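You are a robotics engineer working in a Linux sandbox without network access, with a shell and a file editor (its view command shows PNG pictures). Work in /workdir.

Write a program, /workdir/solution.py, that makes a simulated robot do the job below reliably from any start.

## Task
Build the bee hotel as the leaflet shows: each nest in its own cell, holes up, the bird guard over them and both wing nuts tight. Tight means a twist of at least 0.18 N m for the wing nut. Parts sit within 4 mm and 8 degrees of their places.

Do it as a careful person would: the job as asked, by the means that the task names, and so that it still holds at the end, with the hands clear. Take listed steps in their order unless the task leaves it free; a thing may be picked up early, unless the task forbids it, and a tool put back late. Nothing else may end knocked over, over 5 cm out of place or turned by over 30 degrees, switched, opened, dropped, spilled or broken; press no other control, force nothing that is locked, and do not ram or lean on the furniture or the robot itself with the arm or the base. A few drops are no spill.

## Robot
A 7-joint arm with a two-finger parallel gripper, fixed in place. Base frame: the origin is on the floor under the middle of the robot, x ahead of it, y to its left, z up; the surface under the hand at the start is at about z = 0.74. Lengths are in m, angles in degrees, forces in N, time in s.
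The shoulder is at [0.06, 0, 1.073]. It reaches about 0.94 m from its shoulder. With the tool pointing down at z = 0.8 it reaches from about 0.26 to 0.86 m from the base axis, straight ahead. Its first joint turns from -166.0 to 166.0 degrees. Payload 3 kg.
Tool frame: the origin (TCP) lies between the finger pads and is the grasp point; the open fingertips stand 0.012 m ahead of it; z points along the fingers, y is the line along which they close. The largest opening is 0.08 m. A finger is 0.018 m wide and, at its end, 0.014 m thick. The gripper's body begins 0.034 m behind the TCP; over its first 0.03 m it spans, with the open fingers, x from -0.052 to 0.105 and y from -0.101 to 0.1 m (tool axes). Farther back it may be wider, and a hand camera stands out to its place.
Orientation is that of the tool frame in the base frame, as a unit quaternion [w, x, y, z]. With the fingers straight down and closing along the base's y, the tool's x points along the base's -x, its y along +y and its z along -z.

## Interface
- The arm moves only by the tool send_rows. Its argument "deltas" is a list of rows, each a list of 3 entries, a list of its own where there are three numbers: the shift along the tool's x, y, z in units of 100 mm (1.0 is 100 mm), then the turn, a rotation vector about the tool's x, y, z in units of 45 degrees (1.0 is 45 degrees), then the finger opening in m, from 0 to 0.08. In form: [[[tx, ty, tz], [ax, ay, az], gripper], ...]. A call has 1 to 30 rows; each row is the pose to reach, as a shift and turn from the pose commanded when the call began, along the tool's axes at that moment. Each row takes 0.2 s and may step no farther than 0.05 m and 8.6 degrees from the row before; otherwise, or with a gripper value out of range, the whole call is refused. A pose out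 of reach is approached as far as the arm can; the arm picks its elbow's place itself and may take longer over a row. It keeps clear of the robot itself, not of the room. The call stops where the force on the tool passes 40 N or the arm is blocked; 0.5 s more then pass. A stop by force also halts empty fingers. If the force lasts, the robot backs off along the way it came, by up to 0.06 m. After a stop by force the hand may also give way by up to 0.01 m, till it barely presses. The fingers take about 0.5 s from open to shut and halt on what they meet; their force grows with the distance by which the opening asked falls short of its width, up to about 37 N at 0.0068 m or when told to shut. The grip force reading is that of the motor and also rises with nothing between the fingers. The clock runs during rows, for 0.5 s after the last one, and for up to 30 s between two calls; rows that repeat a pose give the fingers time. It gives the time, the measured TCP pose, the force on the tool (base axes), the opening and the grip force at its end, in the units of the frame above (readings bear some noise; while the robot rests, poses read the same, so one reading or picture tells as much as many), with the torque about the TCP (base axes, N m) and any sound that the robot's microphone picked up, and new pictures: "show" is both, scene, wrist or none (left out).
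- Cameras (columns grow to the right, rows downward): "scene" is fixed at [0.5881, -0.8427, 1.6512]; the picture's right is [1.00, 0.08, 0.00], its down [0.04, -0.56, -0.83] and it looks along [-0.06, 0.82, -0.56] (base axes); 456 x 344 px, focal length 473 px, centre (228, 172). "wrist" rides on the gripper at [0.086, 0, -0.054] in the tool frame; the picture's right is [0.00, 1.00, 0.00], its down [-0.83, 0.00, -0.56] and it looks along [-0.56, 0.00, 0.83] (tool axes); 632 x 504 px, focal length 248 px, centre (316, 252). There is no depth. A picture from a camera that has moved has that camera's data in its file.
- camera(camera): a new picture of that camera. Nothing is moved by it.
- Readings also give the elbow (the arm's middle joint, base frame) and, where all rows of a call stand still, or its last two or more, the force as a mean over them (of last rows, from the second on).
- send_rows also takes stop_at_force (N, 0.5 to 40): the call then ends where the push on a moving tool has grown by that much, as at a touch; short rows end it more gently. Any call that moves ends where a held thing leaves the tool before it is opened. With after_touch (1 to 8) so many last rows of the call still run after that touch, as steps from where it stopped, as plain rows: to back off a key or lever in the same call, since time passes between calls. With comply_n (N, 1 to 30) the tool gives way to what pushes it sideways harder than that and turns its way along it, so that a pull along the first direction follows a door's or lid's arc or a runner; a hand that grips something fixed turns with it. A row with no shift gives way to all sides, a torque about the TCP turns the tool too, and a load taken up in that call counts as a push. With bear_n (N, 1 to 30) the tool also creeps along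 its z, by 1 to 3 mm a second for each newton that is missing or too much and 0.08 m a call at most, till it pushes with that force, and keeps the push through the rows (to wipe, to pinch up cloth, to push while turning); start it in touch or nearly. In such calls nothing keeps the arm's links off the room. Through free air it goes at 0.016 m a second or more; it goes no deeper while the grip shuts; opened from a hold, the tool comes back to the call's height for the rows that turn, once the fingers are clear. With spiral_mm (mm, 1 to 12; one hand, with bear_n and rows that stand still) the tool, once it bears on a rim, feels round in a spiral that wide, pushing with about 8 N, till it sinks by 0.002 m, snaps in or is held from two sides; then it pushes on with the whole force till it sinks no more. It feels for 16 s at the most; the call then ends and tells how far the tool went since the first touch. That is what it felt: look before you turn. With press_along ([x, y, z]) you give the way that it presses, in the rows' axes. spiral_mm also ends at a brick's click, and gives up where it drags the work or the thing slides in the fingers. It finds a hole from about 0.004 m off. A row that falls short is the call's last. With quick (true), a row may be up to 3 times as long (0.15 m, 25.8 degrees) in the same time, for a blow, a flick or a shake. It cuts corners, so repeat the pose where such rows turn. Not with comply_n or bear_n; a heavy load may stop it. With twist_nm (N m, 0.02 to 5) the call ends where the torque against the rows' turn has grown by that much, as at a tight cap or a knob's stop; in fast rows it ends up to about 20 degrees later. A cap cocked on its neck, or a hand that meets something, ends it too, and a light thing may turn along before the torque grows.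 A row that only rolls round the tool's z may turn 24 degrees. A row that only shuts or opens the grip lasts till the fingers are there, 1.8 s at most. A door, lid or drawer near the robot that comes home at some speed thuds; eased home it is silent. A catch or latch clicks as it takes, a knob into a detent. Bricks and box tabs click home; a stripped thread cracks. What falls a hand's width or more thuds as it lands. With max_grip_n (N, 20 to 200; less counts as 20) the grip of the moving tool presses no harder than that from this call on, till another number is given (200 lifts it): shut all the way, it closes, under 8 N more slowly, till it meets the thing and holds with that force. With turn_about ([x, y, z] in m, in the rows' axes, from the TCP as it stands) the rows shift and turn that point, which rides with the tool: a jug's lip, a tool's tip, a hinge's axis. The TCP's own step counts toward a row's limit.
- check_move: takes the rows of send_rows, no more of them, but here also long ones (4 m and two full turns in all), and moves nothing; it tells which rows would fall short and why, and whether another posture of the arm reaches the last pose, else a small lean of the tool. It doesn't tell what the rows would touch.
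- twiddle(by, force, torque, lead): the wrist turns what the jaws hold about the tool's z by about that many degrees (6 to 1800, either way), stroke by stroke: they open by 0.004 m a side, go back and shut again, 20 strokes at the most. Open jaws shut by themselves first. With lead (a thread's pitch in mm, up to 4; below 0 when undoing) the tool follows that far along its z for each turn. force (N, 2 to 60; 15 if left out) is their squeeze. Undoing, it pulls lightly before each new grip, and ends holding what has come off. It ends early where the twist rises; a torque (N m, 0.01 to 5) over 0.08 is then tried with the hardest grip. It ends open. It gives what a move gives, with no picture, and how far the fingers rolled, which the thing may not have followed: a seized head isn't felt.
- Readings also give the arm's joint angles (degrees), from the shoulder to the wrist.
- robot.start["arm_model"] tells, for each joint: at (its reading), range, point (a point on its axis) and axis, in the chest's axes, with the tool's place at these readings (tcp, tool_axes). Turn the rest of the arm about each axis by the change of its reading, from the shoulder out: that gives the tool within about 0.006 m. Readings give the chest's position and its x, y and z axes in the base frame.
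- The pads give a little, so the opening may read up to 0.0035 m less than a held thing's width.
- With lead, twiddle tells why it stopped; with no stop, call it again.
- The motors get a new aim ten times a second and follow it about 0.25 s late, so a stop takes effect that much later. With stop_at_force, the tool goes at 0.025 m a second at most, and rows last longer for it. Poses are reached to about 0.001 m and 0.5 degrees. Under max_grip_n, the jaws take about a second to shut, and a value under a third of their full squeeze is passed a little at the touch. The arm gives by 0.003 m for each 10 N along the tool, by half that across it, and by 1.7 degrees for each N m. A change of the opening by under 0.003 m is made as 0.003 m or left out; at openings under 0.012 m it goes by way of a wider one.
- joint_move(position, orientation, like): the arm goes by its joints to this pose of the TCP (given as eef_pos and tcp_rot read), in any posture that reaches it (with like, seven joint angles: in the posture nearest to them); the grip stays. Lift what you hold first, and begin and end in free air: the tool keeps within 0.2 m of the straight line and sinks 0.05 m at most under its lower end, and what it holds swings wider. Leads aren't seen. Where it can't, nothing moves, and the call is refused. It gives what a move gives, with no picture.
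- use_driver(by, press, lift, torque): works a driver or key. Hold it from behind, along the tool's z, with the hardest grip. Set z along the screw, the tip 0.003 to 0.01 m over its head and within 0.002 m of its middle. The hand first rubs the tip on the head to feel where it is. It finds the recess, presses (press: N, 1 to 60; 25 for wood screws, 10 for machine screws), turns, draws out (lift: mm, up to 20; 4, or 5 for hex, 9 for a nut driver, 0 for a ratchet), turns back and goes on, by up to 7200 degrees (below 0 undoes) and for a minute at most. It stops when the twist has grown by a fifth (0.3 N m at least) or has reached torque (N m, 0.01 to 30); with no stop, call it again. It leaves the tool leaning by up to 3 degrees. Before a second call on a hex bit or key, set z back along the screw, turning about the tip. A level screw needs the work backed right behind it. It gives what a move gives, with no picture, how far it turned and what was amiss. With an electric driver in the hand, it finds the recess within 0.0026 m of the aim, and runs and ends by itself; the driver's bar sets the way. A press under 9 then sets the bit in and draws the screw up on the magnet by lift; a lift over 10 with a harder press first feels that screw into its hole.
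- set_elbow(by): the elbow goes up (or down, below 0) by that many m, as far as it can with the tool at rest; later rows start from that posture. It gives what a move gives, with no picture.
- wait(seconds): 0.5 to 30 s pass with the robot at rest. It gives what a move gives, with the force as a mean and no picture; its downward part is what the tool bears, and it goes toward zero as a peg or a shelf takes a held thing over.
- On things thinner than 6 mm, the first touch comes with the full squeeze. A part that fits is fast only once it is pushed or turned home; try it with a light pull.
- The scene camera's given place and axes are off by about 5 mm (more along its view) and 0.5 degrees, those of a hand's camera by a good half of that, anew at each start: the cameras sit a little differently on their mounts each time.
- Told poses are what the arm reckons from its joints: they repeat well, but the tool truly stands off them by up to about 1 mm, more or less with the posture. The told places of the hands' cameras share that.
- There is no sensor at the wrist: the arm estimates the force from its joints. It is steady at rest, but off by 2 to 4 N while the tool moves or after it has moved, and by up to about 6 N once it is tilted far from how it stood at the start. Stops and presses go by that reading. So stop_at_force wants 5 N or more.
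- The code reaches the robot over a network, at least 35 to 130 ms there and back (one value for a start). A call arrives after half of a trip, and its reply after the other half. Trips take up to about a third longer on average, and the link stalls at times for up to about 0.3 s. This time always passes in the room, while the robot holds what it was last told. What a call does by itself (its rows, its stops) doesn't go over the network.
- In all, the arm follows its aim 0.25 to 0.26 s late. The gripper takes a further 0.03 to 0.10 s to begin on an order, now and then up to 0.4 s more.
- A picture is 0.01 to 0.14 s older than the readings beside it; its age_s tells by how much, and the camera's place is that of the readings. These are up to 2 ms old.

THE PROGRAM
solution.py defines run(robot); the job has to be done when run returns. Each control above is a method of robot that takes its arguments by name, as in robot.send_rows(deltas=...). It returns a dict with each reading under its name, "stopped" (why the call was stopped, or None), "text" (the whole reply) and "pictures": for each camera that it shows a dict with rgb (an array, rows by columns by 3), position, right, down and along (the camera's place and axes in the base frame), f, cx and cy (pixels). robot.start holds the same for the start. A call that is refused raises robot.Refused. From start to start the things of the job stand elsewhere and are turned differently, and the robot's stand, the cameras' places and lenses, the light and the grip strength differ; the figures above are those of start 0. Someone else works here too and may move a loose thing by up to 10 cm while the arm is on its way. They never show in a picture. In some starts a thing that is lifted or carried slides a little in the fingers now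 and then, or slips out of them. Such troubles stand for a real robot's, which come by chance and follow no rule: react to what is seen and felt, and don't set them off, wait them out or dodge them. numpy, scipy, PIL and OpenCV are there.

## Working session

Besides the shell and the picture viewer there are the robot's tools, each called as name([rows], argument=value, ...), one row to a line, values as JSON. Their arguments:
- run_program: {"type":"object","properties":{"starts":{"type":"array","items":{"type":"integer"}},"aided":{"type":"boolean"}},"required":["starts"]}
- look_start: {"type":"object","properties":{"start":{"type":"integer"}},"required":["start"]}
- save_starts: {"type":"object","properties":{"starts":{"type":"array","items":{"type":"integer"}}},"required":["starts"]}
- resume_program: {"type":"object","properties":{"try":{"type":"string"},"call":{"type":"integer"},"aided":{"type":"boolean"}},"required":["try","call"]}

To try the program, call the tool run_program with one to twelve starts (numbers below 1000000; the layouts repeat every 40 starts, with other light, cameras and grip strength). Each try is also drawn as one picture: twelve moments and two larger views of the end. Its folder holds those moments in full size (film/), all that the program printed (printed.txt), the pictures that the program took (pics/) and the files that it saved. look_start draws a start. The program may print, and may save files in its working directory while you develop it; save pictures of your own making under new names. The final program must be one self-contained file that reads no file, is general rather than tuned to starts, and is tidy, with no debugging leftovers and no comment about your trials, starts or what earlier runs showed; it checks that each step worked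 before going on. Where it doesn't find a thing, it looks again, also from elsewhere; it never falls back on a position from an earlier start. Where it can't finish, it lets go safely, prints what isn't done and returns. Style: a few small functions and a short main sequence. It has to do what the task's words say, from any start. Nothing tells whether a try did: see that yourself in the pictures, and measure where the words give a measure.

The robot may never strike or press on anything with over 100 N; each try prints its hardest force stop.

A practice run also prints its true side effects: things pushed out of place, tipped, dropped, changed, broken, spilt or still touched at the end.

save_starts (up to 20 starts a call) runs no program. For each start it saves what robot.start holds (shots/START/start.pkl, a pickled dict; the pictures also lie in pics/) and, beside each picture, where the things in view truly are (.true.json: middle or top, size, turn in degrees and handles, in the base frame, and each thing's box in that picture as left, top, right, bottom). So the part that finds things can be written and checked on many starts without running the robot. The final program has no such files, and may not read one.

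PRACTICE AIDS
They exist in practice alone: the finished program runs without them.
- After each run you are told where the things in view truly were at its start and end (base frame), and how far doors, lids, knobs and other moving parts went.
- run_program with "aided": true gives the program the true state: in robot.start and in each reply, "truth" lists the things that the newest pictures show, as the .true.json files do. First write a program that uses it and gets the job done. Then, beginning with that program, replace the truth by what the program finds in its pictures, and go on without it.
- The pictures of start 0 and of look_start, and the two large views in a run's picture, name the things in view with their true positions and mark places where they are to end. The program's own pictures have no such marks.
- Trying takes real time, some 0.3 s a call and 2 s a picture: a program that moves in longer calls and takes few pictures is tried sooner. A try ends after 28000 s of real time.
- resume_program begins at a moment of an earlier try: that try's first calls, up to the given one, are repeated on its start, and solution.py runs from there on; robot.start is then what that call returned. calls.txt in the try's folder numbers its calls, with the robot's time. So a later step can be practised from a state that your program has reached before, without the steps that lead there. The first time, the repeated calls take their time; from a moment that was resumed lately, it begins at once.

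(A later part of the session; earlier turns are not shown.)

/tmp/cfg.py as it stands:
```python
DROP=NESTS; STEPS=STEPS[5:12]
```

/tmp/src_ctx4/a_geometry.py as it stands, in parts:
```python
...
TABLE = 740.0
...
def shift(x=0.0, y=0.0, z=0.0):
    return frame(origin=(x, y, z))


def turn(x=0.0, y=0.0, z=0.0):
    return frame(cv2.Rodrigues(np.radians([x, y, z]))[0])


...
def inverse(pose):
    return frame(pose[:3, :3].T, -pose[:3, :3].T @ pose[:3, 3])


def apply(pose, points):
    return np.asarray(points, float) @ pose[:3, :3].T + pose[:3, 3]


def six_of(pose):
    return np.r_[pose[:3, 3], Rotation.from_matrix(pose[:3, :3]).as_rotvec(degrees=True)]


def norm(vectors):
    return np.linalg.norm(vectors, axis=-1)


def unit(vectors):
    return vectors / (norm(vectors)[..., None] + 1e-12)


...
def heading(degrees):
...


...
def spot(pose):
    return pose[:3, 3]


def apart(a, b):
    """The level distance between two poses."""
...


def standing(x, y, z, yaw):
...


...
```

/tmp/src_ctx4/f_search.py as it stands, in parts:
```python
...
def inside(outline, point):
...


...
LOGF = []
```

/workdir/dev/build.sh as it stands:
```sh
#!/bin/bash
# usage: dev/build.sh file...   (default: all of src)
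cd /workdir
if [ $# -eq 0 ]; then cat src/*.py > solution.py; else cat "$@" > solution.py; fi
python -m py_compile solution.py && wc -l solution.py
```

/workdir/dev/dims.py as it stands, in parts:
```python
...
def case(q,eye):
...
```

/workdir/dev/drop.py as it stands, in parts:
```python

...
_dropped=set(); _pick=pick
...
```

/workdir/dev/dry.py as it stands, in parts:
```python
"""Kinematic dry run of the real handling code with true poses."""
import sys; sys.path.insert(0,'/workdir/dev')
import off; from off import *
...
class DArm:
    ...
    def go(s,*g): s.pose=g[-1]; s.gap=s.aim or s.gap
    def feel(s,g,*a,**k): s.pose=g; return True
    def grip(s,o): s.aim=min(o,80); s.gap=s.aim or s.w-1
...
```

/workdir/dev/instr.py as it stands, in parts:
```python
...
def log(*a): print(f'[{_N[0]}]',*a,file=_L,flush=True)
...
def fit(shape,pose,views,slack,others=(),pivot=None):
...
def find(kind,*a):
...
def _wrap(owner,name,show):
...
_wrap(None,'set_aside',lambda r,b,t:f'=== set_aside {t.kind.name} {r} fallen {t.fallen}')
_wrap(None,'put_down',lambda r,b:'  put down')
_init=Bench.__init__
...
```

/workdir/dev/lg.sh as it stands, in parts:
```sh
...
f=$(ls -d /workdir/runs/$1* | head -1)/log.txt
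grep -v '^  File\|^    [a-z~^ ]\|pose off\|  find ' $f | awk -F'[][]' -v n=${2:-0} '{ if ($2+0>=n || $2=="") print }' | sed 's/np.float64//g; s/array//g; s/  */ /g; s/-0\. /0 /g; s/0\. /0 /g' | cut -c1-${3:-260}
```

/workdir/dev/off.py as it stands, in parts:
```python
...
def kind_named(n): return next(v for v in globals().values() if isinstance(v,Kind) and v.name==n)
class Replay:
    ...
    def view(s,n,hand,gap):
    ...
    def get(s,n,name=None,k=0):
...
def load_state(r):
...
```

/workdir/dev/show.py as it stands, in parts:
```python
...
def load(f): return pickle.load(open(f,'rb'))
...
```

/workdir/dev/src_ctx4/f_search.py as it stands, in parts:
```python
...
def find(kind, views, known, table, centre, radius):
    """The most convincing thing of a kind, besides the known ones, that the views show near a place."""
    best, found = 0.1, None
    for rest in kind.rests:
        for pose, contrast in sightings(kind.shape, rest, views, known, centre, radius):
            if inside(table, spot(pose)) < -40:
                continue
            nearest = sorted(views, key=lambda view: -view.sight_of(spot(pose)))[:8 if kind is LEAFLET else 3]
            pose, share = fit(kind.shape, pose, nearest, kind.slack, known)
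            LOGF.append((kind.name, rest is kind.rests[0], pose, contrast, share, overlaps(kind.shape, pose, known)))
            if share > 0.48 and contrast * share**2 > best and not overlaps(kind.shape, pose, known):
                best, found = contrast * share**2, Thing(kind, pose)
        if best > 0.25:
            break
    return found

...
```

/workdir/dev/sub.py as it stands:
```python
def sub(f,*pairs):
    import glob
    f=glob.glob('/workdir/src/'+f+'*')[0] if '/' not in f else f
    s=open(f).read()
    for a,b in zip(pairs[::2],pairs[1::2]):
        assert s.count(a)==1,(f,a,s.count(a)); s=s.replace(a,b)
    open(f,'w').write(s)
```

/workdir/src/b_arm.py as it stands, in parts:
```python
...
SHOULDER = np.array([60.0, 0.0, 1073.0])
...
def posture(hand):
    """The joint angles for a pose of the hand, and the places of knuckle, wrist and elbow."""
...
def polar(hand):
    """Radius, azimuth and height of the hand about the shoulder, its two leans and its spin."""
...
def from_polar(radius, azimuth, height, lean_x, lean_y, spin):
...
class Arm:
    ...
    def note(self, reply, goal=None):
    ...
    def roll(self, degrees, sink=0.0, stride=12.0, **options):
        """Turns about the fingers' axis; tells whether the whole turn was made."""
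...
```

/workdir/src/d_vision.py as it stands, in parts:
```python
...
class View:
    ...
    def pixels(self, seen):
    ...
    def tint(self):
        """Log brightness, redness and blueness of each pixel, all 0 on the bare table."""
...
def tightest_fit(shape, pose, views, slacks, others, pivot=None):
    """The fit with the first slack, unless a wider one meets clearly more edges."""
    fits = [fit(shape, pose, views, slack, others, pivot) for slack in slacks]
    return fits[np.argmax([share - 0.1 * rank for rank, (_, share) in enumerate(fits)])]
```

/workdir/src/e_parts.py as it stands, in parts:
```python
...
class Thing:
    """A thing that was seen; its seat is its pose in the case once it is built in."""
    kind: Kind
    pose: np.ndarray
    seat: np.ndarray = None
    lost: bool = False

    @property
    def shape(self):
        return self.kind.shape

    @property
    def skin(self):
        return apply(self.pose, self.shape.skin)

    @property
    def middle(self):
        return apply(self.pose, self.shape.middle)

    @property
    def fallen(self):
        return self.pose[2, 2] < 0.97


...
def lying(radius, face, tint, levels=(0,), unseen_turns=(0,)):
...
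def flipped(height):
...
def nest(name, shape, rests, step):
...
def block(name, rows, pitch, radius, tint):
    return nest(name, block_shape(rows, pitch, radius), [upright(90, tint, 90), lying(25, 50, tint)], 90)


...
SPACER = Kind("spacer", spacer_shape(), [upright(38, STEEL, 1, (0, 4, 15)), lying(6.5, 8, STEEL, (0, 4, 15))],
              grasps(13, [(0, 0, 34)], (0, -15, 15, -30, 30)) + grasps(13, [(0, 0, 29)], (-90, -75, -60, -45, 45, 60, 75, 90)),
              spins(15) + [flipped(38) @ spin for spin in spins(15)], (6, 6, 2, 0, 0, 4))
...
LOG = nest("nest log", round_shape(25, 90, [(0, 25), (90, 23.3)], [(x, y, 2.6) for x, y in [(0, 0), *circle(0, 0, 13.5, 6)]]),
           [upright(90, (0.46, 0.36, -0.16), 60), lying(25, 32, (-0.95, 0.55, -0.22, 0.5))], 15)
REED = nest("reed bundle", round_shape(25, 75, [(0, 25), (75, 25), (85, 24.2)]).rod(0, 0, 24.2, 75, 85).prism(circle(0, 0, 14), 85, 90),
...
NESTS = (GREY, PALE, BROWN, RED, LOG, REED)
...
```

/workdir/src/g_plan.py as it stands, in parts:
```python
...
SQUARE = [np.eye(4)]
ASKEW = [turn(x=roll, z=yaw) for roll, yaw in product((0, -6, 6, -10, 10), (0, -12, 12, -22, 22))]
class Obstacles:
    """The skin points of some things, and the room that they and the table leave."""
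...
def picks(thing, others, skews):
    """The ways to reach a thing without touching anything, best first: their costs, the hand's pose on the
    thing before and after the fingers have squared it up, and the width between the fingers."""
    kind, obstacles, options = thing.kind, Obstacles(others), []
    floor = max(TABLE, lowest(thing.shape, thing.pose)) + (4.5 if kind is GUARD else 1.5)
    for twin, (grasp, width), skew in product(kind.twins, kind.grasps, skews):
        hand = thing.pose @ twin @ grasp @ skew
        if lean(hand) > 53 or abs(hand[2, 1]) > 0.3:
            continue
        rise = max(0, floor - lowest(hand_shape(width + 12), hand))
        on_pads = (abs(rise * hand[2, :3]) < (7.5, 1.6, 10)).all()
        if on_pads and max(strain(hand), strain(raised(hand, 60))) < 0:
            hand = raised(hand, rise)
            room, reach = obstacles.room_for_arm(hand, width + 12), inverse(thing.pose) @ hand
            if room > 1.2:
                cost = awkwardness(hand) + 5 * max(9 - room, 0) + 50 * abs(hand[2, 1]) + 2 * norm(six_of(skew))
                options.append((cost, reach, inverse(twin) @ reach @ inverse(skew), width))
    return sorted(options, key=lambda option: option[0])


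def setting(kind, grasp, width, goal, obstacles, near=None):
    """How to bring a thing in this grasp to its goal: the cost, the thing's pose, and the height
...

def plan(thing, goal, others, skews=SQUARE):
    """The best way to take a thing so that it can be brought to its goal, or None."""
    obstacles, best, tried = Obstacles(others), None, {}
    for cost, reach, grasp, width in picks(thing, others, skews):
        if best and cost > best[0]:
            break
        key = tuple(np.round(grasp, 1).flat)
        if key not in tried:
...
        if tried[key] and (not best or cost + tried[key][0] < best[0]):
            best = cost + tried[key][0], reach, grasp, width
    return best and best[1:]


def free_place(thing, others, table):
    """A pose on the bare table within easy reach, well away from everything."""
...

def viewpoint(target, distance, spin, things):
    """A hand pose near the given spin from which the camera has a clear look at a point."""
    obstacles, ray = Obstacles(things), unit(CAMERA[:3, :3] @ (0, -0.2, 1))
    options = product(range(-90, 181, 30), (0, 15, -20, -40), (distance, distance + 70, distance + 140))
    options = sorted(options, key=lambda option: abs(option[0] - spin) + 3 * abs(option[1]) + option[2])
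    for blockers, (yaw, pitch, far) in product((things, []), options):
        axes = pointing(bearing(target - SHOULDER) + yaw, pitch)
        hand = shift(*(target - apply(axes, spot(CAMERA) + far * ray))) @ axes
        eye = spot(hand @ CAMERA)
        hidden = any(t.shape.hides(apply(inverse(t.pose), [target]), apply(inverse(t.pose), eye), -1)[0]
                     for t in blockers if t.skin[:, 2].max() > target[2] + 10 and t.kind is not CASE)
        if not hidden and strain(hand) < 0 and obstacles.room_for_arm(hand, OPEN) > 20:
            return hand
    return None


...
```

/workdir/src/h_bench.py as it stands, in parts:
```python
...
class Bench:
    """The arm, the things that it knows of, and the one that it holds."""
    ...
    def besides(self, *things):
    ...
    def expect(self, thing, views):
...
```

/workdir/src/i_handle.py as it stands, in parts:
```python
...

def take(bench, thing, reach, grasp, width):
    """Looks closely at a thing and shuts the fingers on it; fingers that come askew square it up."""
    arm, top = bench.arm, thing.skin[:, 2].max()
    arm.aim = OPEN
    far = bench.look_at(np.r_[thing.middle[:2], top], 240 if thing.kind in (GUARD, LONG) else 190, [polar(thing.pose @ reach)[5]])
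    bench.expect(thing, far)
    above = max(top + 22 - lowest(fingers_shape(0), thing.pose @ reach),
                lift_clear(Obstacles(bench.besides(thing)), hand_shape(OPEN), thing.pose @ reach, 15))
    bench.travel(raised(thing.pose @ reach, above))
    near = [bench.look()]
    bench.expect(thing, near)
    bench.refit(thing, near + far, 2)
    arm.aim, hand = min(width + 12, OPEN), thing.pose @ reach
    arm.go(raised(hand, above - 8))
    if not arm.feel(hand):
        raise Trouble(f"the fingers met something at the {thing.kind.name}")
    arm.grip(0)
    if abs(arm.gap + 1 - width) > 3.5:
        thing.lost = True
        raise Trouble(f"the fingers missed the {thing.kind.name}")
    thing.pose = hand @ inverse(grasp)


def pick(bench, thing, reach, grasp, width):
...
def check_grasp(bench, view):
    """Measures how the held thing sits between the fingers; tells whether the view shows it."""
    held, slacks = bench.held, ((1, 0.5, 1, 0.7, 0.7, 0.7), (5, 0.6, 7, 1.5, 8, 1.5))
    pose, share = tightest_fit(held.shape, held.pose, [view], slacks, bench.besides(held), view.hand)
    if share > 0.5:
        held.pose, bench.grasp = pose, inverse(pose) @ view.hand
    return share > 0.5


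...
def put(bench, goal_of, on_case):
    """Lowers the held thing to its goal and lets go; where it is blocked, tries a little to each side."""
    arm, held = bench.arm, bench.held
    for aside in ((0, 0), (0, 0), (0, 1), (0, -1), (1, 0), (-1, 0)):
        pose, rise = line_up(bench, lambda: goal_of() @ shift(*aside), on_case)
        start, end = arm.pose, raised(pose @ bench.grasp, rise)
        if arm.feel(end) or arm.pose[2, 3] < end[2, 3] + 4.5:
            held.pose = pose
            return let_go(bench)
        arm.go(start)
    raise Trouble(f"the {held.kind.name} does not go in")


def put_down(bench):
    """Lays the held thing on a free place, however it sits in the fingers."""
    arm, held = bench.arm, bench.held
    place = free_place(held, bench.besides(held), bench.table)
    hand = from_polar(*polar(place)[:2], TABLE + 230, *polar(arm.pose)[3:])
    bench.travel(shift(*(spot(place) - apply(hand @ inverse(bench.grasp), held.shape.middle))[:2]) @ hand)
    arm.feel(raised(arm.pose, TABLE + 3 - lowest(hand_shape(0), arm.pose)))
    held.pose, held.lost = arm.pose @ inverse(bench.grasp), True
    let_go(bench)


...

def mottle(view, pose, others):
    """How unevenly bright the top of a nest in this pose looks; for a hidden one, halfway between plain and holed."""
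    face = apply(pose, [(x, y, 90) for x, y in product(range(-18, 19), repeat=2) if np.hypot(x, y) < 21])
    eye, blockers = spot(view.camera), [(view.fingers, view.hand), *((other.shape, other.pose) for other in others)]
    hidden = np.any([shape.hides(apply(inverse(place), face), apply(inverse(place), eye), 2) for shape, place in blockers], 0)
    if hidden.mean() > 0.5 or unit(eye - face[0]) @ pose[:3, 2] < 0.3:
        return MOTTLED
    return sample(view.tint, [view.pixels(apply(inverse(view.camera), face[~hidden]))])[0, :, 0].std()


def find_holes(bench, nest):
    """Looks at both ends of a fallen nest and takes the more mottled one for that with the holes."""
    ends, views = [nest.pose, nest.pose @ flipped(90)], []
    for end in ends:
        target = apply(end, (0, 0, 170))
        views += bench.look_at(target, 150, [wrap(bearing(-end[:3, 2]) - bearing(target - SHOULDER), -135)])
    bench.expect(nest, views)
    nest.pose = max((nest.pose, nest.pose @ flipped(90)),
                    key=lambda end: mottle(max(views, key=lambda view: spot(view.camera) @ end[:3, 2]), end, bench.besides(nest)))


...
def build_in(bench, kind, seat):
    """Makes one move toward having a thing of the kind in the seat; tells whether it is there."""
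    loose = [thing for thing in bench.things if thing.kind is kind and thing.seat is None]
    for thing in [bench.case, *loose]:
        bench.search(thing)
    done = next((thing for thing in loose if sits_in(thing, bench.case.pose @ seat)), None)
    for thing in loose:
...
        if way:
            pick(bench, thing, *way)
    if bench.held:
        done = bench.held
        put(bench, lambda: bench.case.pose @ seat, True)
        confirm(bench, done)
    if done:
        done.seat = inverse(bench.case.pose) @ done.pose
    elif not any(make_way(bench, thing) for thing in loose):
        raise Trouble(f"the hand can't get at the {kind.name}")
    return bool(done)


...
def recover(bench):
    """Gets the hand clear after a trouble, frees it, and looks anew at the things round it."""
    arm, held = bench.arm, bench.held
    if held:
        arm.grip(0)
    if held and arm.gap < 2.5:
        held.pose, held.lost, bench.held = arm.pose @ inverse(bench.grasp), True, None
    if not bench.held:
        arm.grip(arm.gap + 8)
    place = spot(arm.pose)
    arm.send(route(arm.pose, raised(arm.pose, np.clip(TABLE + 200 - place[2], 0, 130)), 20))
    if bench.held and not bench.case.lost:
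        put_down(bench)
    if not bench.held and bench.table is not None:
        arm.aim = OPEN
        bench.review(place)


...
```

```bash
cd /workdir && cat > /tmp/e.py <<'E'
import sys; sys.path.insert(0,'/workdir/dev')
from sub import sub
s=open('/workdir/src/g_plan.py').read()
a,b=s.index('def plan(thing'),s.index('def viewpoint(')
s=s[:a]+'''def plan(thing, goals, others, skews=SQUARE):
    """The best way to take a thing to the first of the goals that it can be brought to, and that goal; or None."""
    obstacles, options = Obstacles(others), picks(thing, others, skews)
    for goal in goals if options else []:
        best, tried = None, {}
        for cost, reach, grasp, width in options:
            if best and cost > best[0]:
                break
            key = tuple(np.round(grasp, 1).flat)
            if key not in tried:
                tried[key] = setting(thing.kind, grasp, width, goal, obstacles)
            if tried[key] and (not best or cost + tried[key][0] < best[0]):
                best = cost + tried[key][0], reach, grasp, width
        if best:
            return best[1:], goal
    return None


def free_places(thing, others, table):
    """A few poses on the bare table within easy reach and well away from everything; best first."""
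    points, rated, places = Obstacles(others).points[::5, :2], [], []
    for radius, azimuth in product(range(430, 680, 30), range(-120, 121, 4)):
        place = SHOULDER[:2] + radius * heading(azimuth)[:2]
        room = min(norm(points - place).min(), 2 * inside(table, place), 150)
        rated.append((room - 0.05 * norm(place - thing.middle[:2]), standing(*place, TABLE, azimuth)))
    for worth, place in sorted(rated, key=lambda entry: -entry[0]):
        if not places or (worth > 50 and all(apart(place, other) > 80 for other in places)):
            places.append(place)
    return places[:4]


def goals_aside(thing, others, table):
    """Poses to set a thing aside in: upright, or else, for a fallen one, lying so that it can be stood up."""
    places = free_places(thing, others, table)
    yield from (place for place in places if thing.fallen or apart(place, thing.pose) > 70)
    for place, yaw, rest in product(places, (0, 180, 30, 210, -30, 150), thing.kind.rests[1:] * thing.fallen):
        goal = place @ turn(z=yaw) @ rest.attitude @ shift(z=-thing.shape.middle[2])
        if plan(Thing(thing.kind, goal), places, others):
            yield goal


def plan_aside(thing, others, table):
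    return (plan(thing, goals_aside(thing, others, table), others)
            or plan(thing, goals_aside(thing, others, table), others, ASKEW))


'''+s[b:]
open('/workdir/src/g_plan.py','w').write(s)
sub('g_','''        if on_pads and max(''','''        failed = sum(norm(six_of(inverse(earlier) @ hand)) < 14 for earlier in thing.tries) > 1
        if on_pads and not failed and max(''')
sub('e_','''    """A thing that was seen; its seat is its pose in the case once it is built in."""''',
'''    """A thing that was seen, its pose in the case once it is built in, and the hand's poses in tries to pick it."""''',
'''    lost: bool = False
''','''    lost: bool = False
    tries: tuple = ()
''','return self.pose[2, 2] < 0.97','return bool(self.pose[2, 2] < 0.97)')
sub('i_','''    take(bench, thing, reach, grasp, width)
''','''    thing.tries += (thing.pose @ reach,)
    take(bench, thing, reach, grasp, width)
''',
'place = free_place(held, bench.besides(held), bench.table)','place = free_places(held, bench.besides(held), bench.table)[0]',
'''        way = not (done or bench.held or (thing.fallen and kind in NESTS)) and plan(thing, bench.case.pose @ seat, bench.besides(thing))
        if way:
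            pick(bench, thing, *way)
''','''        planned = not (done or bench.held or (thing.fallen and kind in NESTS)) and plan(thing, [bench.case.pose @ seat], bench.besides(thing))
        if planned:
            pick(bench, thing, *planned[0])
''',
'''    if bench.held and not bench.case.lost:''','''    if twisted or "out of reach" in arm.reply["text"]:
        arm.unwind(from_polar(500, polar(arm.pose)[1], 1120, 0, 0, 45))
    if bench.held and not bench.case.lost:''',
'''    arm, held = bench.arm, bench.held
    if held:
        arm.grip(0)''','''    arm, held, twisted = bench.arm, bench.held, "out of reach" in bench.arm.reply["text"]
    if held:
        arm.grip(0)''')
sub('b_','''    def feel(''','''    def unwind(self, goal):
        """Goes to a pose by the joints, into the posture that the routes are planned for."""
        quaternion = np.roll(Rotation.from_matrix(goal[:3, :3]).as_quat(), 1)
        self.note(self.robot.joint_move(position=list(spot(goal) / 1000), orientation=list(quaternion), like=list(posture(goal)[0])))

    def feel(''')
sub('/workdir/dev/instr.py','''f'{polar(t.pose@r[0])} g {spot(r[1])} w {r[2]}\'''','''f'{polar(t.pose@r[0][0])} g {spot(r[0][1])} w {r[0][2]} goal {polar(r[1])[:3]} up {r[1][2,2]:.1f}\'''',
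'''_wrap(None,'put_down\'''','''_wrap(Arm,'unwind',lambda r,s,g:f'  unwound {s.reply["joint angles"]}')
_wrap(None,'put_down\'''')
E
python /tmp/e.py; export OMP_NUM_THREADS=1 OPENBLAS_NUM_THREADS=1; time timeout 570 python dev/dry.py '[(s,5+(s+k*3)%7) for s in range(40) for k in range(2)]'
```

```text
70 of 74 mean picks 2.54
1:9 r950 !!the hand can't get at the brown nest block
10:8 r853 !!the hand can't get at the red nest block
13:7 r879 !!the hand can't get at the pale nest block
17:8 r656 red n~(r622 l45 s191) !!there is no clear way for the arm
real	1m38.653s
user	3m13.569s
sys	0m0.307s
```

```bash
cd /workdir && dev/build.sh src/*.py dev/instr.py dev/drop.py /tmp/cfg.py; export OMP_NUM_THREADS=1 OPENBLAS_NUM_THREADS=1; (nice timeout 1500 python dev/dry.py whole > /tmp/whole.txt 2>&1 &)
```

```text
1437 solution.py
```

run_program(starts=[1,4,15,19], aided=true)

```text
start 1: the program ran to its end; ended at 1069 s after 631 calls; force stops 0; side effects: hotel log on the floor; picture: runs/025_start1/film.png
truly, at the start (base frame, m): bee hotel case middle [0.39, 0.511, 0.814], turned 50.0 degrees; long divider middle [0.516, 0.315, 0.79], turned -43.0 degrees; short divider middle [0.453, 0.289, 0.79], turned -43.0 degrees; spacer middle [0.303, 0.394, 0.759], turned -159.0 degrees; short divider middle [0.414, 0.246, 0.79], turned -43.0 degrees; spacer middle [0.427, 0.272, 0.774], turned -92.0 degrees; pale nest block middle [0.13, 0.566, 0.785], turned -43.0 degrees; reed bundle middle [0.148, 0.775, 0.785], turned -78.0 degrees; red nest block middle [0.058, 0.838, 0.785], turned 170.0 degrees; grey nest block middle [0.209, 0.628, 0.785], turned 119.0 degrees; brown nest block middle [0.316, 0.848, 0.785], turned 1.0 degrees; reed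 bundle middle [0.096, 0.691, 0.785], turned 44.0 degrees; nest log middle [0.265, 0.352, 0.785], turned -70.0 degrees; bird guard middle [0.717, 0.414, 0.748], turned -116.0 degrees; wing nut middle [0.567, 0.183, 0.772], turned -43.0 degrees; wing nut middle [0.528, 0.14, 0.772], turned -43.0 degrees
truly, at the end (base frame, m): bee hotel case middle [0.39, 0.511, 0.814], turned 50.0 degrees; long divider middle [0.516, 0.315, 0.79], turned -43.0 degrees; short divider middle [0.453, 0.289, 0.79], turned -43.0 degrees; spacer middle [0.303, 0.394, 0.759], turned -159.0 degrees; short divider middle [0.414, 0.246, 0.79], turned -43.0 degrees; pale nest block middle [0.13, 0.566, 0.785], turned -43.0 degrees; reed bundle middle [0.148, 0.775, 0.785], turned -78.0 degrees; red nest block middle [0.058, 0.838, 0.785], turned 170.0 degrees; grey nest block middle [0.209, 0.628, 0.785], turned 119.0 degrees; brown nest block middle [0.316, 0.848, 0.785], turned 1.0 degrees; reed bundle middle [0.096, 0.691, 0.785], turned 44.0 degrees; bird guard middle [0.717, 0.414, 0.748], turned -116.0 degrees; wing nut middle [0.567, 0.183, 0.772], turned -43.0 degrees; wing nut middle [0.528, 0.14, 0.772], turned -43.0 degrees
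<run_path>.Trouble: the nest log is nowhere to be seen

start 4: the program ran to its end; ended at 239 s after 164 calls; force stops 0; side effects: none; picture: runs/025_start4/film.png
truly, at the start (base frame, m): bee hotel case middle [0.66, 0.111, 0.814], turned 1.0 degrees; long divider middle [0.597, -0.16, 0.79], turned -90.0 degrees; short divider middle [0.535, -0.132, 0.79], turned -90.0 degrees; spacer middle [0.443, -0.206, 0.759], turned -160.0 degrees; short divider middle [0.477, -0.132, 0.79], turned -90.0 degrees; spacer middle [0.419, -0.305, 0.759], turned -31.0 degrees; pale nest block middle [0.781, 0.443, 0.785], turned -112.0 degrees; reed bundle middle [0.514, 0.579, 0.785], turned 58.0 degrees; red nest block middle [0.614, 0.466, 0.785], turned 111.0 degrees; grey nest block middle [0.559, 0.375, 0.785], turned -86.0 degrees; brown nest block middle [0.692, 0.348, 0.785], turned 0.0 degrees; reed bundle middle [0.565, 0.292, 0.785], turned -110.0 degrees; nest log middle [0.74, 0.578, 0.785], turned 79.0 degrees; bird guard middle [0.803, -0.17, 0.748], turned -95.0 degrees; wing nut middle [0.535, -0.288, 0.772], turned -90.0 degrees; wing nut middle [0.477, -0.288, 0.772], turned -90.0 degrees
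truly, at the end (base frame, m): bee hotel case middle [0.66, 0.111, 0.814], turned 1.0 degrees; long divider middle [0.597, -0.16, 0.79], turned -90.0 degrees; short divider middle [0.535, -0.132, 0.79], turned -90.0 degrees; spacer middle [0.443, -0.206, 0.759], turned -160.0 degrees; short divider middle [0.477, -0.132, 0.79], turned -90.0 degrees; spacer middle [0.419, -0.305, 0.759], turned -31.0 degrees; pale nest block middle [0.779, 0.437, 0.785], turned -108.0 degrees; reed bundle middle [0.514, 0.579, 0.785], turned 58.0 degrees; red nest block middle [0.614, 0.466, 0.785], turned 111.0 degrees; grey nest block middle [0.559, 0.375, 0.785], turned -86.0 degrees; brown nest block middle [0.692, 0.348, 0.785], turned 0.0 degrees; reed bundle middle [0.565, 0.292, 0.785], turned -110.0 degrees; nest log middle [0.988, 0.722, 0.765], turned -135.0 degrees; bird guard middle [0.803, -0.17, 0.748], turned -95.0 degrees; wing nut middle [0.535, -0.288, 0.772], turned -90.0 degrees; wing nut middle [0.477, -0.288, 0.772], turned -90.0 degrees
<run_path>.Trouble: the nest log is not where it was

start 15: the program ran to its end; ended at 968 s after 526 calls; force stops 0; side effects: none; picture: runs/025_start15/film.png
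truly, at the start (base frame, m): bee hotel case middle [0.479, 0.433, 0.814], turned -41.0 degrees; long divider middle [0.636, 0.152, 0.79], turned -46.0 degrees; short divider middle [0.571, 0.13, 0.79], turned -46.0 degrees; spacer middle [0.766, 0.132, 0.759], turned -49.0 degrees; short divider middle [0.53, 0.089, 0.79], turned -46.0 degrees; spacer middle [0.598, 0.061, 0.774], turned 116.0 degrees; pale nest block middle [0.275, 0.314, 0.785], turned 19.0 degrees; reed bundle middle [0.363, 0.631, 0.785], turned 81.0 degrees; red nest block middle [0.396, 0.792, 0.785], turned 116.0 degrees; grey nest block middle [0.157, 0.47, 0.785], turned -38.0 degrees; brown nest block middle [0.492, 0.742, 0.785], turned 49.0 degrees; reed bundle middle [0.063, 0.613, 0.785], turned -161.0 degrees; nest log middle [0.407, 0.265, 0.785], turned -48.0 degrees; bird guard middle [0.704, 0.251, 0.748], turned -45.0 degrees; wing nut middle [0.679, 0.017, 0.772], turned -46.0 degrees; wing nut middle [0.638, -0.023, 0.772], turned -46.0 degrees
truly, at the end (base frame, m): bee hotel case middle [0.479, 0.433, 0.814], turned -41.0 degrees; long divider middle [0.636, 0.152, 0.79], turned -46.0 degrees; short divider middle [0.571, 0.13, 0.79], turned -46.0 degrees; spacer middle [0.766, 0.132, 0.759], turned -49.0 degrees; short divider middle [0.53, 0.089, 0.79], turned -46.0 degrees; spacer middle [0.598, 0.061, 0.774], turned 116.0 degrees; pale nest block middle [0.431, 0.466, 0.798], turned -131.0 degrees; reed bundle middle [0.477, 0.427, 0.798], turned 175.0 degrees; red nest block middle [0.519, 0.389, 0.798], turned -131.0 degrees; grey nest block middle [0.394, 0.423, 0.798], turned 139.0 degrees; brown nest block middle [0.436, 0.384, 0.798], turned -131.0 degrees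; reed bundle middle [0.48, 0.346, 0.798], turned 166.0 degrees; nest log middle [0.518, 0.477, 0.798], turned -43.0 degrees; bird guard middle [0.704, 0.251, 0.748], turned -45.0 degrees; wing nut middle [0.679, 0.017, 0.772], turned -46.0 degrees; wing nut middle [0.638, -0.023, 0.772], turned -46.0 degrees
done

start 19: the program ran to its end; ended at 745 s after 401 calls; force stops 0; side effects: none; picture: runs/025_start19/film.png
truly, at the start (base frame, m): bee hotel case middle [0.407, 0.443, 0.814], turned -119.0 degrees; long divider middle [0.503, 0.191, 0.79], turned -42.0 degrees; short divider middle [0.44, 0.164, 0.79], turned -42.0 degrees; spacer middle [0.548, 0.25, 0.746], turned -113.0 degrees; short divider middle [0.401, 0.121, 0.79], turned -42.0 degrees; spacer middle [0.531, -0.063, 0.759], turned -125.0 degrees; pale nest block middle [0.293, 0.309, 0.785], turned -44.0 degrees; reed bundle middle [0.064, 0.455, 0.785], turned -149.0 degrees; red nest block middle [0.299, 0.741, 0.785], turned -61.0 degrees; grey nest block middle [0.252, 0.555, 0.785], turned -81.0 degrees; brown nest block middle [0.063, 0.584, 0.785], turned -104.0 degrees; reed bundle middle [-0.032, 0.564, 0.785], turned -55.0 degrees; nest log middle [0.141, 0.393, 0.785], turned -2.0 degrees; bird guard middle [0.672, 0.237, 0.748], turned -19.0 degrees; wing nut middle [0.556, 0.058, 0.772], turned -42.0 degrees; wing nut middle [0.517, 0.016, 0.772], turned -42.0 degrees
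truly, at the end (base frame, m): bee hotel case middle [0.407, 0.443, 0.814], turned -119.0 degrees; long divider middle [0.503, 0.191, 0.79], turned -42.0 degrees; short divider middle [0.44, 0.164, 0.79], turned -42.0 degrees; spacer middle [0.548, 0.25, 0.746], turned -113.0 degrees; short divider middle [0.401, 0.121, 0.79], turned -42.0 degrees; spacer middle [0.531, -0.063, 0.759], turned -125.0 degrees; pale nest block middle [0.43, 0.495, 0.798], turned -28.0 degrees; reed bundle middle [0.007, 0.486, 0.764], turned -128.0 degrees; red nest block middle [0.293, 0.602, 0.765], turned -174.0 degrees; grey nest block middle [0.248, 0.553, 0.785], turned -82.0 degrees; brown nest block middle [0.063, 0.584, 0.785], turned -104.0 degrees; reed bundle middle [0.402, 0.445, 0.798], turned -87.0 degrees; nest log middle [0.459, 0.415, 0.798], turned 40.0 degrees; bird guard middle [0.672, 0.237, 0.748], turned -19.0 degrees; leaflet middle [0.599, 0.627, 0.873], turned -46.0 degrees
<run_path>.Trouble: the red nest block is not where it was
```

```bash
cd /workdir; cat /tmp/whole.txt; cat > dev/tr.sh <<'E'
#!/bin/bash
# usage: dev/tr.sh RUNPREFIX  -- troubles of all starts of a run
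for d in /workdir/runs/$1*; do echo "## $(basename $d) $(tail -1 $d/printed.txt | cut -c1-100)"; grep 'TROUBLE in \(build_in\|survey\|tighten\|recover\|inspect\)\|heard\|feel False\|=== tighten\|=== set_aside\|DEV DROP\|reviewed.*\[.[a-z]\|put down\|unwound\|passed its limit\|Error' $d/log.txt | grep -v 'dev drop' | sed 's/  */ /g; s/TROUBLE in //; s/CALL.*heard/heard/; s/=== //; s/reviewed.*lost/lost/; s/ nest block//; s/set_aside/aside/; s/build_in ://' | cut -c1-${2:-90} | head -${3:-40} | tr '\n' '|'; echo; done
E
dev/tr.sh 025
```

```text
32 of 40 mean picks 1.3
1 True space(r463 l15 s143) red n(r838 l15 s-10) brown(r886 l38 s18)
3 True space(r494 l31 s37) pale (r880 l45 s147)
4 False nest (r892 l38 s174) pale (r846 l30 s36) !!there is no clear way for the arm
12 True space~(r602 l30 s187)
15 True red n(r860 l38 s-41) brown(r859 l30 s-35)
19 True space~(r670 l30 s91)
35 True grey (r842 l30 s-33) bird (r824 l18 s101)
37 True space~(r598 l30 s77)
## 025_start1 <run_path>.Trouble: the nest log is nowhere to be seen
[37] DEV DROP nest log|[38] heard: thud, thud, thud|[46] lost ['nest log'] |[53] lost ['nest log'] |[103]  the nest log is nowhere to be seen|[112] lost ['nest log'] |[119] lost ['nest log'] |[169]  the nest log is nowhere to be seen|[178] lost ['nest log'] |[185] lost ['nest log'] |[235]  the nest log is nowhere to be seen|[244] lost ['nest log'] |[251] lost ['nest log'] |[301]  the nest log is nowhere to be seen|[310] lost ['nest log'] |[317] lost ['nest log'] |[367]  the nest log is nowhere to be seen|[376] lost ['nest log'] |[383] lost ['nest log'] |[433]  the nest log is nowhere to be seen|[442] lost ['nest log'] |[449] lost ['nest log'] |[499]  the nest log is nowhere to be seen|[508] lost ['nest log'] |[515] lost ['nest log'] |[565]  the nest log is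 nowhere to be seen|[574] lost ['nest log'] |[581] lost ['nest log'] |[631]  the nest log is nowhere to be seen|
## 025_start15 done
[35] DEV DROP nest log|[72] DEV DROP reed bundle|[92] DEV DROP reed bundle|[130] DEV DROP pale|[164] aside pale True fallen True |[188] aside pale True fallen False |[215] DEV DROP red|[252] feel False left [-0.1 0.66 8.9 ] |[252]  the fingers met something at the brown|[271] DEV DROP brown|[305] aside brown True fallen False |[334] DEV DROP grey|[369] aside grey True fallen False |[393]  the reed bundle is not where it was|[407]  the reed bundle is not where it was|[421]  the reed bundle is not where it was|[435]  the reed bundle is not where it was|[449]  the reed bundle is not where it was|[463]  the reed bundle is not where it was|[477]  the reed bundle is not where it was|[509] aside reed bundle True fallen False |
## 025_start19 <run_path>.Trouble: the red nest block is not where it was
[36] DEV DROP nest log|[69] aside nest log True fallen True |[96] aside nest log True fallen False |[124] DEV DROP reed bundle|[144] DEV DROP reed bundle|[178] aside reed bundle True fallen False |[192] feel False left [-0.67 -0.23 68.2 ] |[214] DEV DROP pale|[228]  the pale is not where it was|[264] DEV DROP red|[282]  a part slipped out of the fingers|[296]  the red is not where it was|[311]  the red is not where it was|[326]  the red is not where it was|[341]  the red is not where it was|[356]  the red is not where it was|[371]  the red is not where it was|[386]  the red is not where it was|[401]  the red is not where it was|
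## 025_start4 <run_path>.Trouble: the nest log is not where it was
[36] DEV DROP nest log|[46] lost ['nest log'] |[52]  the nest log is not where it was|[60] lost ['nest log'] |[66]  the nest log is not where it was|[74] lost ['nest log'] |[80]  the nest log is not where it was|[88] lost ['nest log'] |[94]  the nest log is not where it was|[102] lost ['nest log'] |[108]  the nest log is not where it was|[116] lost ['nest log'] |[122]  the nest log is not where it was|[130] lost ['nest log'] |[136]  the nest log is not where it was|[144] lost ['nest log'] |[150]  the nest log is not where it was|[158] lost ['nest log'] |[164]  the nest log is not where it was|
```

```bash
cd /workdir && l() { grep -v '^  File\|^    [a-z~^ ]\|pose off\|feel True\|grip' runs/$1/log.txt | awk -F'[][]' -v a=$2 -v b=$3 '$2>=a && $2<=b' | sed 's/np.float64//g; s/array//g; s/  */ /g; s/-0\. /0 /g; s/0\. /0 /g' | cut -c1-${4:-170}; echo; }; declare -f l > dev/l.sh; l 025_start15 242 253 250; l 025_start15 386 408; l 025_start19 184 200 250; l 025_start19 214 229; l 025_start19 272 297
```

```text
[245] fit red nest block 0.93 [-0.34 -0.19 -0.39 0.07 0.05 0.16] [245]
[245] === build_in red nest block True t=441.0 
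[245] plan brown nest block NONE 
[245] plan brown nest block NONE 
[245] plan brown nest block [858.55 59.86 825. -15.04 -25.49 -35.15] g [0 0 85.] w 50 goal [670 72. 740.] up 1.0 
[248] fit brown nest block 0.82 [-0.16 0.05 0 0 0 0.06] [248]
[250] fit brown nest block 0.58 [-0.38 -0.75 0 0 0 -0.36] [250]
[250] fit brown nest block 0.68 [ 0.31 0.49 0 0 0 0.14] [250, 248]
[252] CALL send_rows {'stop_at_force': 8.0} | eef_pos: [0.4908, 0.7429, 0.8339] ; ft_force: [1.3, 1.5, 1.4] ; opening: 0.0621 ; j: [80.0, 73.3, -34.4, 53.7, 20.3, 35.3, 36.5] ; stopped in row 7: the force on the tool changed by as much as was asked; 
[252] feel False left [-0.1 0.66 8.9 ] 
[252] TROUBLE in set_aside : the fingers met something at the brown nest block
[252] TROUBLE in build_in : the fingers met something at the brown nest block

[388] fit grey nest block 0.56 [ 0.21 0.21 -2.83 0.05 0.27 0.22] [388]
[388] === build_in grey nest block True t=681.8 
[393] fit reed bundle 0.50 [ 2.38 -2.26 0 0 0 0.26] [390, 393]
[393] TROUBLE in set_aside : the reed bundle is not where it was
[393] TROUBLE in build_in : the reed bundle is not where it was
[402] fit reed bundle 0.50 [-2.71 1. 0 0 0 0.44] [398, 400, 402]
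[402] find reed bundle (([ 29., 642., 765.]), (-0.0)) [(0.17, 0.68, 0.5), (0.14, 0.68, 0.45), (0.05, 0.29, 0.41)]
[402] reviewed [-64.21 688.74 849.5 ] lost [] 
[402] === recovered 
[407] fit reed bundle 0.46 [ 4.39 -1.95 0 0 0 -1.46] [404, 407]
[407] TROUBLE in set_aside : the reed bundle is not where it was
[407] TROUBLE in build_in : the reed bundle is not where it was

[188] TRUE held reed bundle err(tool) [ 1.95 -0.69 0.34] tilt 1 believed 0.0
[188] fit reed bundle hand 0.72 [-0.19 0.46 -0.75 0.52 0.26 -0.01] [188]
[188] fit reed bundle hand 0.72 [-0.67 0.21 -1. 0.31 0.69 -0.02] [188]
[188] fit case 0.92 [ 0.27 -0.47 0 0 0 -0.11] [188]
[190] TRUE held reed bundle err(tool) [ 2.74 -0.21 1.54] tilt 1 believed 0.0
[190] fit reed bundle hand 0.79 [ 0.13 0.14 -0.01 0.16 -0.13 0 ] [190]
[190] fit reed bundle hand 0.68 [-0.75 -0.22 -0.11 -0.19 0.57 0.03] [190]
[190] fit case 0.91 [-0.21 0.16 0 0 0 0.01] [190]
[191] lined up rise 1 [562.64 52.66 977.9 0 0 68.35] in case [ 0 29. 12.5 0 0 -120 ] 
[192] CALL send_rows {'stop_at_force': 8.0} | eef_pos: [0.4006, 0.4471, 0.9061] ; ft_force: [-0.5, 1.9, -1.0] ; opening: 0.0466 ; j: [59.6, 15.7, -6.9, 124.6, 2.7, 39.7, -69.8] ; stopped in row 17: the force on the tool changed by as much as was aske
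[192] feel False left [-0.67 -0.23 68.2 ] 
[195] TRUE held reed bundle err(tool) [ 2.36 -0.88 1.41] tilt 0 believed 0.0
[195] fit reed bundle hand 0.73 [-0.53 -0.11 -0.65 -0.1 0.41 0.01] [195]
[195] fit reed bundle hand 0.73 [-0.6 -0.11 -0.65 -0.1 0.48 0.01] [195]
[195] fit case 0.90 [ 0.11 0.14 0 0 0 -0.02] [195]
[197] TRUE held reed bundle err(tool) [ 2.31 -0.34 1.87] tilt 1 believed 0.0
[197] fit reed bundle hand 0.67 [-0.14 -0.15 -0.14 -0.18 0.06 0.01] [197]
[197] fit reed bundle hand 0.70 [-0.13 -0.2 -0.17 -0.23 0.04 0.02] [197]
[197] fit case 0.90 [-0.09 -0.08 0 0 0 0.01] [197]
[198] lined up rise 1 [562.22 52.61 977.6 0 0 68.4 ] in case [ 0 29. 12.5 0 0 -120 ] 

[214] === DEV DROP pale nest block
[214] TROUBLE in build_in : dev drop
[220] TRUE off pale nest block [ 16.45 -16.44 -56.49] at [0.322, 0.281, 0.785] tilt 0
[222] TRUE off pale nest block [ 16.45 -16.44 -56.49] at [0.322, 0.281, 0.785] tilt 0
[224] TRUE off pale nest block [ 16.45 -16.44 -56.49] at [0.322, 0.281, 0.785] tilt 0
[224] fit case 0.84 [ 0.85 0.24 0 0 0 0.08] [220, 222, 224]
[224] fit short divider 0.80 [-0.19 -0.8 0 0 0 0.05] [220, 222, 224]
[224] fit short divider 0.76 [-0.26 -0.51 0 0 0 0.39] [220, 222, 224]
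[224] fit pale nest block 0.18 [-2.22 -6.35 0 0 0 -0.35] [220, 222, 224]
[224] find pale nest block (([322., 282., 785.]), (1.0)) [(0.37, 0.61, 0.78), (0.01, 0.18, 0.27), (0.01, 0.17, 0.29)]
[224] reviewed [292.45 309.81 877.2 ] lost [] 
[224] === recovered 
[224] plan pale nest block [384.75 47.14 825. 0 0 89.57] g [0 0 85.] w 50 goal [620.31 53.42 752.5 ] up 1.0 
[226] fit pale nest block 0.87 [-0.09 0.14 0 0 0 -0.23] [226]
[228] TRUE off pale nest block [-50.63 -37.16 0 ] at [0.271, 0.245, 0.785] tilt 0
[228] fit pale nest block 0.15 [-5.26 0.9 0 0 0 -1.58] [228]
[228] TROUBLE in build_in : the pale nest block is not where it was

[273] TRUE off red nest block [ -8.17 39.07 -71.72] at [0.281, 0.796, 0.785] tilt 0
[273] fit red nest block 0.19 [ 3.08 1.52 0 0 0 -1.15] [269, 271, 273]
[273] fit grey nest block 0.77 [-0.71 0.63 0 0 0 0.12] [269, 271, 273]
[273] find red nest block (([280., 797., 785.]), (1.0)) [(0.35, 0.48, 0.85), (0.02, 0.14, 0.34), (0.02, 0.12, 0.36)]
[273] reviewed [297.34 742.1 892.96] lost [] 
[273] === recovered 
[273] plan red nest block [826.96 74.6 825. -7.01 -13.26 152.14] g [ 0 0 85.] w 50 goal [504.67 51.75 752.5 ] up 1.0 
[275] fit red nest block 0.83 [ 0.22 0.23 0 0 0 -0.73] [275]
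[277] fit red nest block 0.72 [ 0.13 -0.15 0 0 0 0.18] [277]
[277] fit red nest block 0.80 [-0.03 0.06 0 0 0 -0.12] [277, 275]
[282] CALL send_rows {} | eef_pos: [0.3694, 0.5519, 0.9649] ; ft_force: [-0.2, 1.5, -0.4] ; opening: 0.0 ; j: [58.7, 22.8, 3.4, 102.7, -6.2, 58.6, -61.4] ; stopped in row
[282] TROUBLE in line_up : a part slipped out of the fingers
[282] TROUBLE in build_in : a part slipped out of the fingers
[287] TRUE off red nest block [ -71.38 45.42 -160.49] at [0.293, 0.602, 0.765] tilt 90
[289] TRUE off red nest block [ -71.38 45.42 -160.49] at [0.293, 0.602, 0.765] tilt 90
[291] TRUE off red nest block [ -71.38 45.42 -160.49] at [0.293, 0.602, 0.765] tilt 90
[291] fit case 0.84 [ 0.32 0.2 0 0 0 -0.03] [287, 289, 291]
[291] fit red nest block 0.12 [ 1.05 -2.19 0 0 0 0.42] [287, 289, 291]
[291] fit grey nest block 0.76 [-3.68 -1.93 0 0 0 -1.12] [287, 289, 291]
[291] find red nest block (([292., 603., 765.]), (-0.0)) [(0.14, 0.37, 0.62), (0.01, 0.28, 0.21), (0.0, 0.14, 0.15)]
[291] reviewed [369.4 551.9 964.9] lost [] 
[291] === recovered 
[296] fit red nest block 0.40 [ 0.04 -0.65 0 0 0 -0.09] [293, 296]
[296] TROUBLE in set_aside : the red nest block is not where it was
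[296] TROUBLE in build_in : the red nest block is not where it was
```

```bash
cd /workdir && cat > /tmp/e.py <<'E'
import sys; sys.path.insert(0,'/workdir/dev')
from sub import sub
sub('e_','lying(25, 50, tint)], 90)','lying(25, 50, (*tint, 0.35), (0,), (0, 180))], 90)',
'lying(25, 32, (-0.95, 0.55, -0.22, 0.5))]','lying(25, 32, (-0.95, 0.55, -0.22, 0.5), (0,), (0, 180))]')
sub('d_','''    fits = [fit(shape, pose, views, slack, others, pivot) for slack in slacks]
    return fits[np.argmax([share - 0.1 * rank for rank, (_, share) in enumerate(fits)])]''',
'''    fits = [fit(shape, pose, views, slack, others, pivot) for slack in slacks]
    return max(((pose, share - 0.1 * rank) for rank, (pose, share) in enumerate(fits)), key=lambda entry: entry[1])''')
sub('i_','''    if share > 0.5:
        held.pose, bench.grasp = pose, inverse(pose) @ view.hand
    return share > 0.5''','''    if share > 0.45:
        held.pose, bench.grasp = pose, inverse(pose) @ view.hand
    return share > 0.45''',
'''    bench.expect(nest, views)
    nest.pose = max((nest.pose, nest.pose @ flipped(90)),
                    key=lambda end: mottle(max(views, key=lambda view: spot(view.camera) @ end[:3, 2]), end, bench.besides(nest)))
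''','''    nest.pose = max(ends, key=lambda end: mottle(views, end, bench.besides(nest)))
    bench.expect(nest, views)
''',
'def mottle(view, pose, others):','def mottle(views, pose, others):',
'''    face = apply(pose, [(x''','''    view = max(views, key=lambda view: unit(spot(view.camera) - spot(pose)) @ pose[:3, 2])
    face = apply(pose, [(x''')
sub('f_','''            pose, share = fit(kind.shape, pose, nearest, kind.slack, known)
''','''            slacks = [kind.slack] if rest is kind.rests[0] or kind is SPACER else [(10, 10, 0, 0, 0, 6), (8, 8, 10, 12, 12, 5)]
            pose, share = tightest_fit(kind.shape, pose, nearest, slacks, known)
''')
sub('/workdir/dev/instr.py','''f'  mottle {r:.3f} view {v.n} facing {unit(spot(v.camera)-apply(p,(0,0,90)))@p[:3,2]:.2f}\'''','''f'  mottle {r:.3f}\'''',
'''_wrap(None,'put_down\'''','''_search=Bench.search; _miss=[0]
def _srch(s,t):
    try: _search(s,t)
    except Trouble:
        _miss[0]+=1
        if _miss[0]>1: raise RuntimeError('dev: gave up on '+t.kind.name)
        raise
Bench.search=_srch
_wrap(None,'put_down\'''')
E
python /tmp/e.py; cat > dev/tlie.py <<'E'
"""Offline: find fallen things in the review pictures of runs."""
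import sys; sys.path.insert(0,'/workdir/dev')
import off; from off import *
for r in sys.argv[1:]:
    R=Replay(r); T=pickle.load(open(R.d+'/truth.pkl','rb')); _,st=load_state(r); seen=[]
    for f in R.F:
        if len(f['views'])!=3 or f['share']>0.52: continue
        kind=kind_named(f['name']); n=f['views'][-1][0]
        c=[x for v in f['views'] for x in T.get(v[0],[]) if x['name'].endswith(kind.name) and abs(x['tilt'])>8]
        if not c: continue
        x=min(c,key=lambda x:norm(1000*np.array(x['centre'])-spot(f['before']))); m=1000*np.array(x['centre'])
        if norm(m[:2]-spot(f['before'])[:2])>220 or any(norm(m-s)<5 for s in seen): continue
        seen.append(m); R.arm.mount=f['mount']; V=[R.view(*v) for v in f['views']]; O=[Thing(kind_named(a),b) for a,b in f['others']]
        tints=[]
        for v in V:
            p=v.pixels(apply(inverse(v.camera),m+[0,0,m[2]-TABLE])).astype(int)
            if (p>3).all() and p[0]<628 and p[1]<318: tints.append(v.tint[p[1]-2:p[1]+3,p[0]-2:p[0]+3].mean((0,1)))
        off.LOGF.clear(); t0=time.time(); t=find(kind,V,O,st['table'],spot(f['before']),200)
        rows=sorted([(round(c*s*s,2),round(c,2),round(float(s),2)) for _,_,_,c,s,o in off.LOGF if not o])[::-1][:3]
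        print(r[:3],n,kind.name[:6],'tilt',x['tilt'],'tint',np.median(tints,0) if tints else None,'err',t and (t.middle-m).round(1),t and round(np.degrees(np.arccos(t.pose[2,2]))),[tuple(map(float,r)) for r in rows],f'{time.time()-t0:.0f}s')
E
python dev/tlie.py 023_start12 023_start8 024_start1 024_start4 024_start15 024_start19 025_start15 025_start19; ls runs/024_start1 | head -20
```

```text
023 241 grey n tilt 90 tint [ 0.17  0.28 -0.05] err [ 1.1  0.  -0. ] 90 [(0.3, 0.54, 0.74), (0.23, 0.54, 0.65), (0.05, 0.35, 0.37)] 1s
023 148 reed b tilt 91 tint [-0.17 -0.   -0.55] err [1.9 1.1 1. ] 90 [(0.23, 0.67, 0.59), (0.18, 0.67, 0.52), (0.06, 0.36, 0.4)] 1s
024 44 nest l tilt 90 tint [-0.93  0.55 -0.24] err [ 0.7  0.4 -0. ] 90 [(0.33, 0.63, 0.73), (0.33, 0.63, 0.73), (0.08, 0.34, 0.5)] 1s
024 45 nest l tilt 90 tint [-0.81  0.56 -0.23] err [ 1.3  0.8 -1.4] 89 [(0.45, 0.66, 0.83), (0.39, 0.66, 0.77), (0.09, 0.4, 0.48)] 1s
024 91 nest l tilt 90 tint [-1.05  0.55 -0.22] err [ 0.6  0.6 -0. ] 90 [(0.43, 0.72, 0.77), (0.34, 0.72, 0.69), (0.12, 0.39, 0.55)] 1s
024 155 reed b tilt 91 tint [-0.23 -0.   -0.55] err [ 0.6 -2.8  1. ] 90 [(0.25, 0.66, 0.61), (0.16, 0.66, 0.49), (0.06, 0.39, 0.38)] 1s
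024 175 reed b tilt 91 tint [-0.05  0.01 -0.53] err [ 1.1  3.3 -1.7] 92 [(0.23, 0.67, 0.59), (0.16, 0.67, 0.5), (0.08, 0.4, 0.44)] 2s
024 44 nest l tilt 90 tint [-0.93  0.55 -0.24] err [ 0.7  0.4 -0. ] 90 [(0.33, 0.63, 0.73), (0.33, 0.63, 0.73), (0.08, 0.34, 0.5)] 1s
024 44 nest l tilt 90 tint [-0.75  0.54 -0.23] err [-0.4  0.5 -2. ] 91 [(0.45, 0.75, 0.77), (0.33, 0.75, 0.66), (0.12, 0.41, 0.55)] 1s
025 81 reed b tilt 91 tint [-0.26 -0.02 -0.57] err [-2.5  2.3 -1.1] 92 [(0.17, 0.58, 0.55), (0.17, 0.58, 0.54), (0.06, 0.31, 0.46)] 2s
025 139 pale n tilt 90 tint [ 0.17  0.46 -0.39] err [ 0.9  0.2 -0. ] 90 [(0.6, 0.73, 0.91), (0.51, 0.73, 0.84), (0.11, 0.36, 0.56)] 2s
025 281 brown  tilt 90 tint [-0.31  0.62 -0.3 ] err [-0.1  0.9 -0. ] 90 [(0.39, 0.71, 0.74), (0.35, 0.71, 0.71), (0.08, 0.38, 0.46)] 2s
025 344 grey n tilt 90 tint [ 0.16  0.3  -0.05] err [ 0.2  0.6 -0. ] 90 [(0.47, 0.8, 0.77), (0.44, 0.8, 0.74), (0.09, 0.41, 0.46)] 2s
025 45 nest l tilt 90 tint [-0.71  0.53 -0.24] err [-0.7  1.4 -0. ] 90 [(0.43, 0.72, 0.77), (0.32, 0.72, 0.67), (0.11, 0.38, 0.54)] 1s
025 133 reed b tilt 91 tint [-0.23 -0.01 -0.56] err [-3.1  0.8  1. ] 90 [(0.21, 0.64, 0.57), (0.17, 0.64, 0.51), (0.04, 0.33, 0.34)] 1s
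025 153 reed b tilt 91 tint [-0.21 -0.01 -0.54] err [-2.1  1.7  1. ] 90 [(0.16, 0.61, 0.52), (0.15, 0.61, 0.5), (0.04, 0.28, 0.37)] 1s
025 291 red ne tilt 90 tint [-0.29  1.08 -0.36] err [-0.9  1.  -0. ] 90 [(0.24, 0.39, 0.79), (0.15, 0.39, 0.63), (0.05, 0.28, 0.41)] 1s
calls.txt
film
film.png
fits.pkl
log.txt
pics
printed.txt
solution.py
state.pkl
truth.pkl
```

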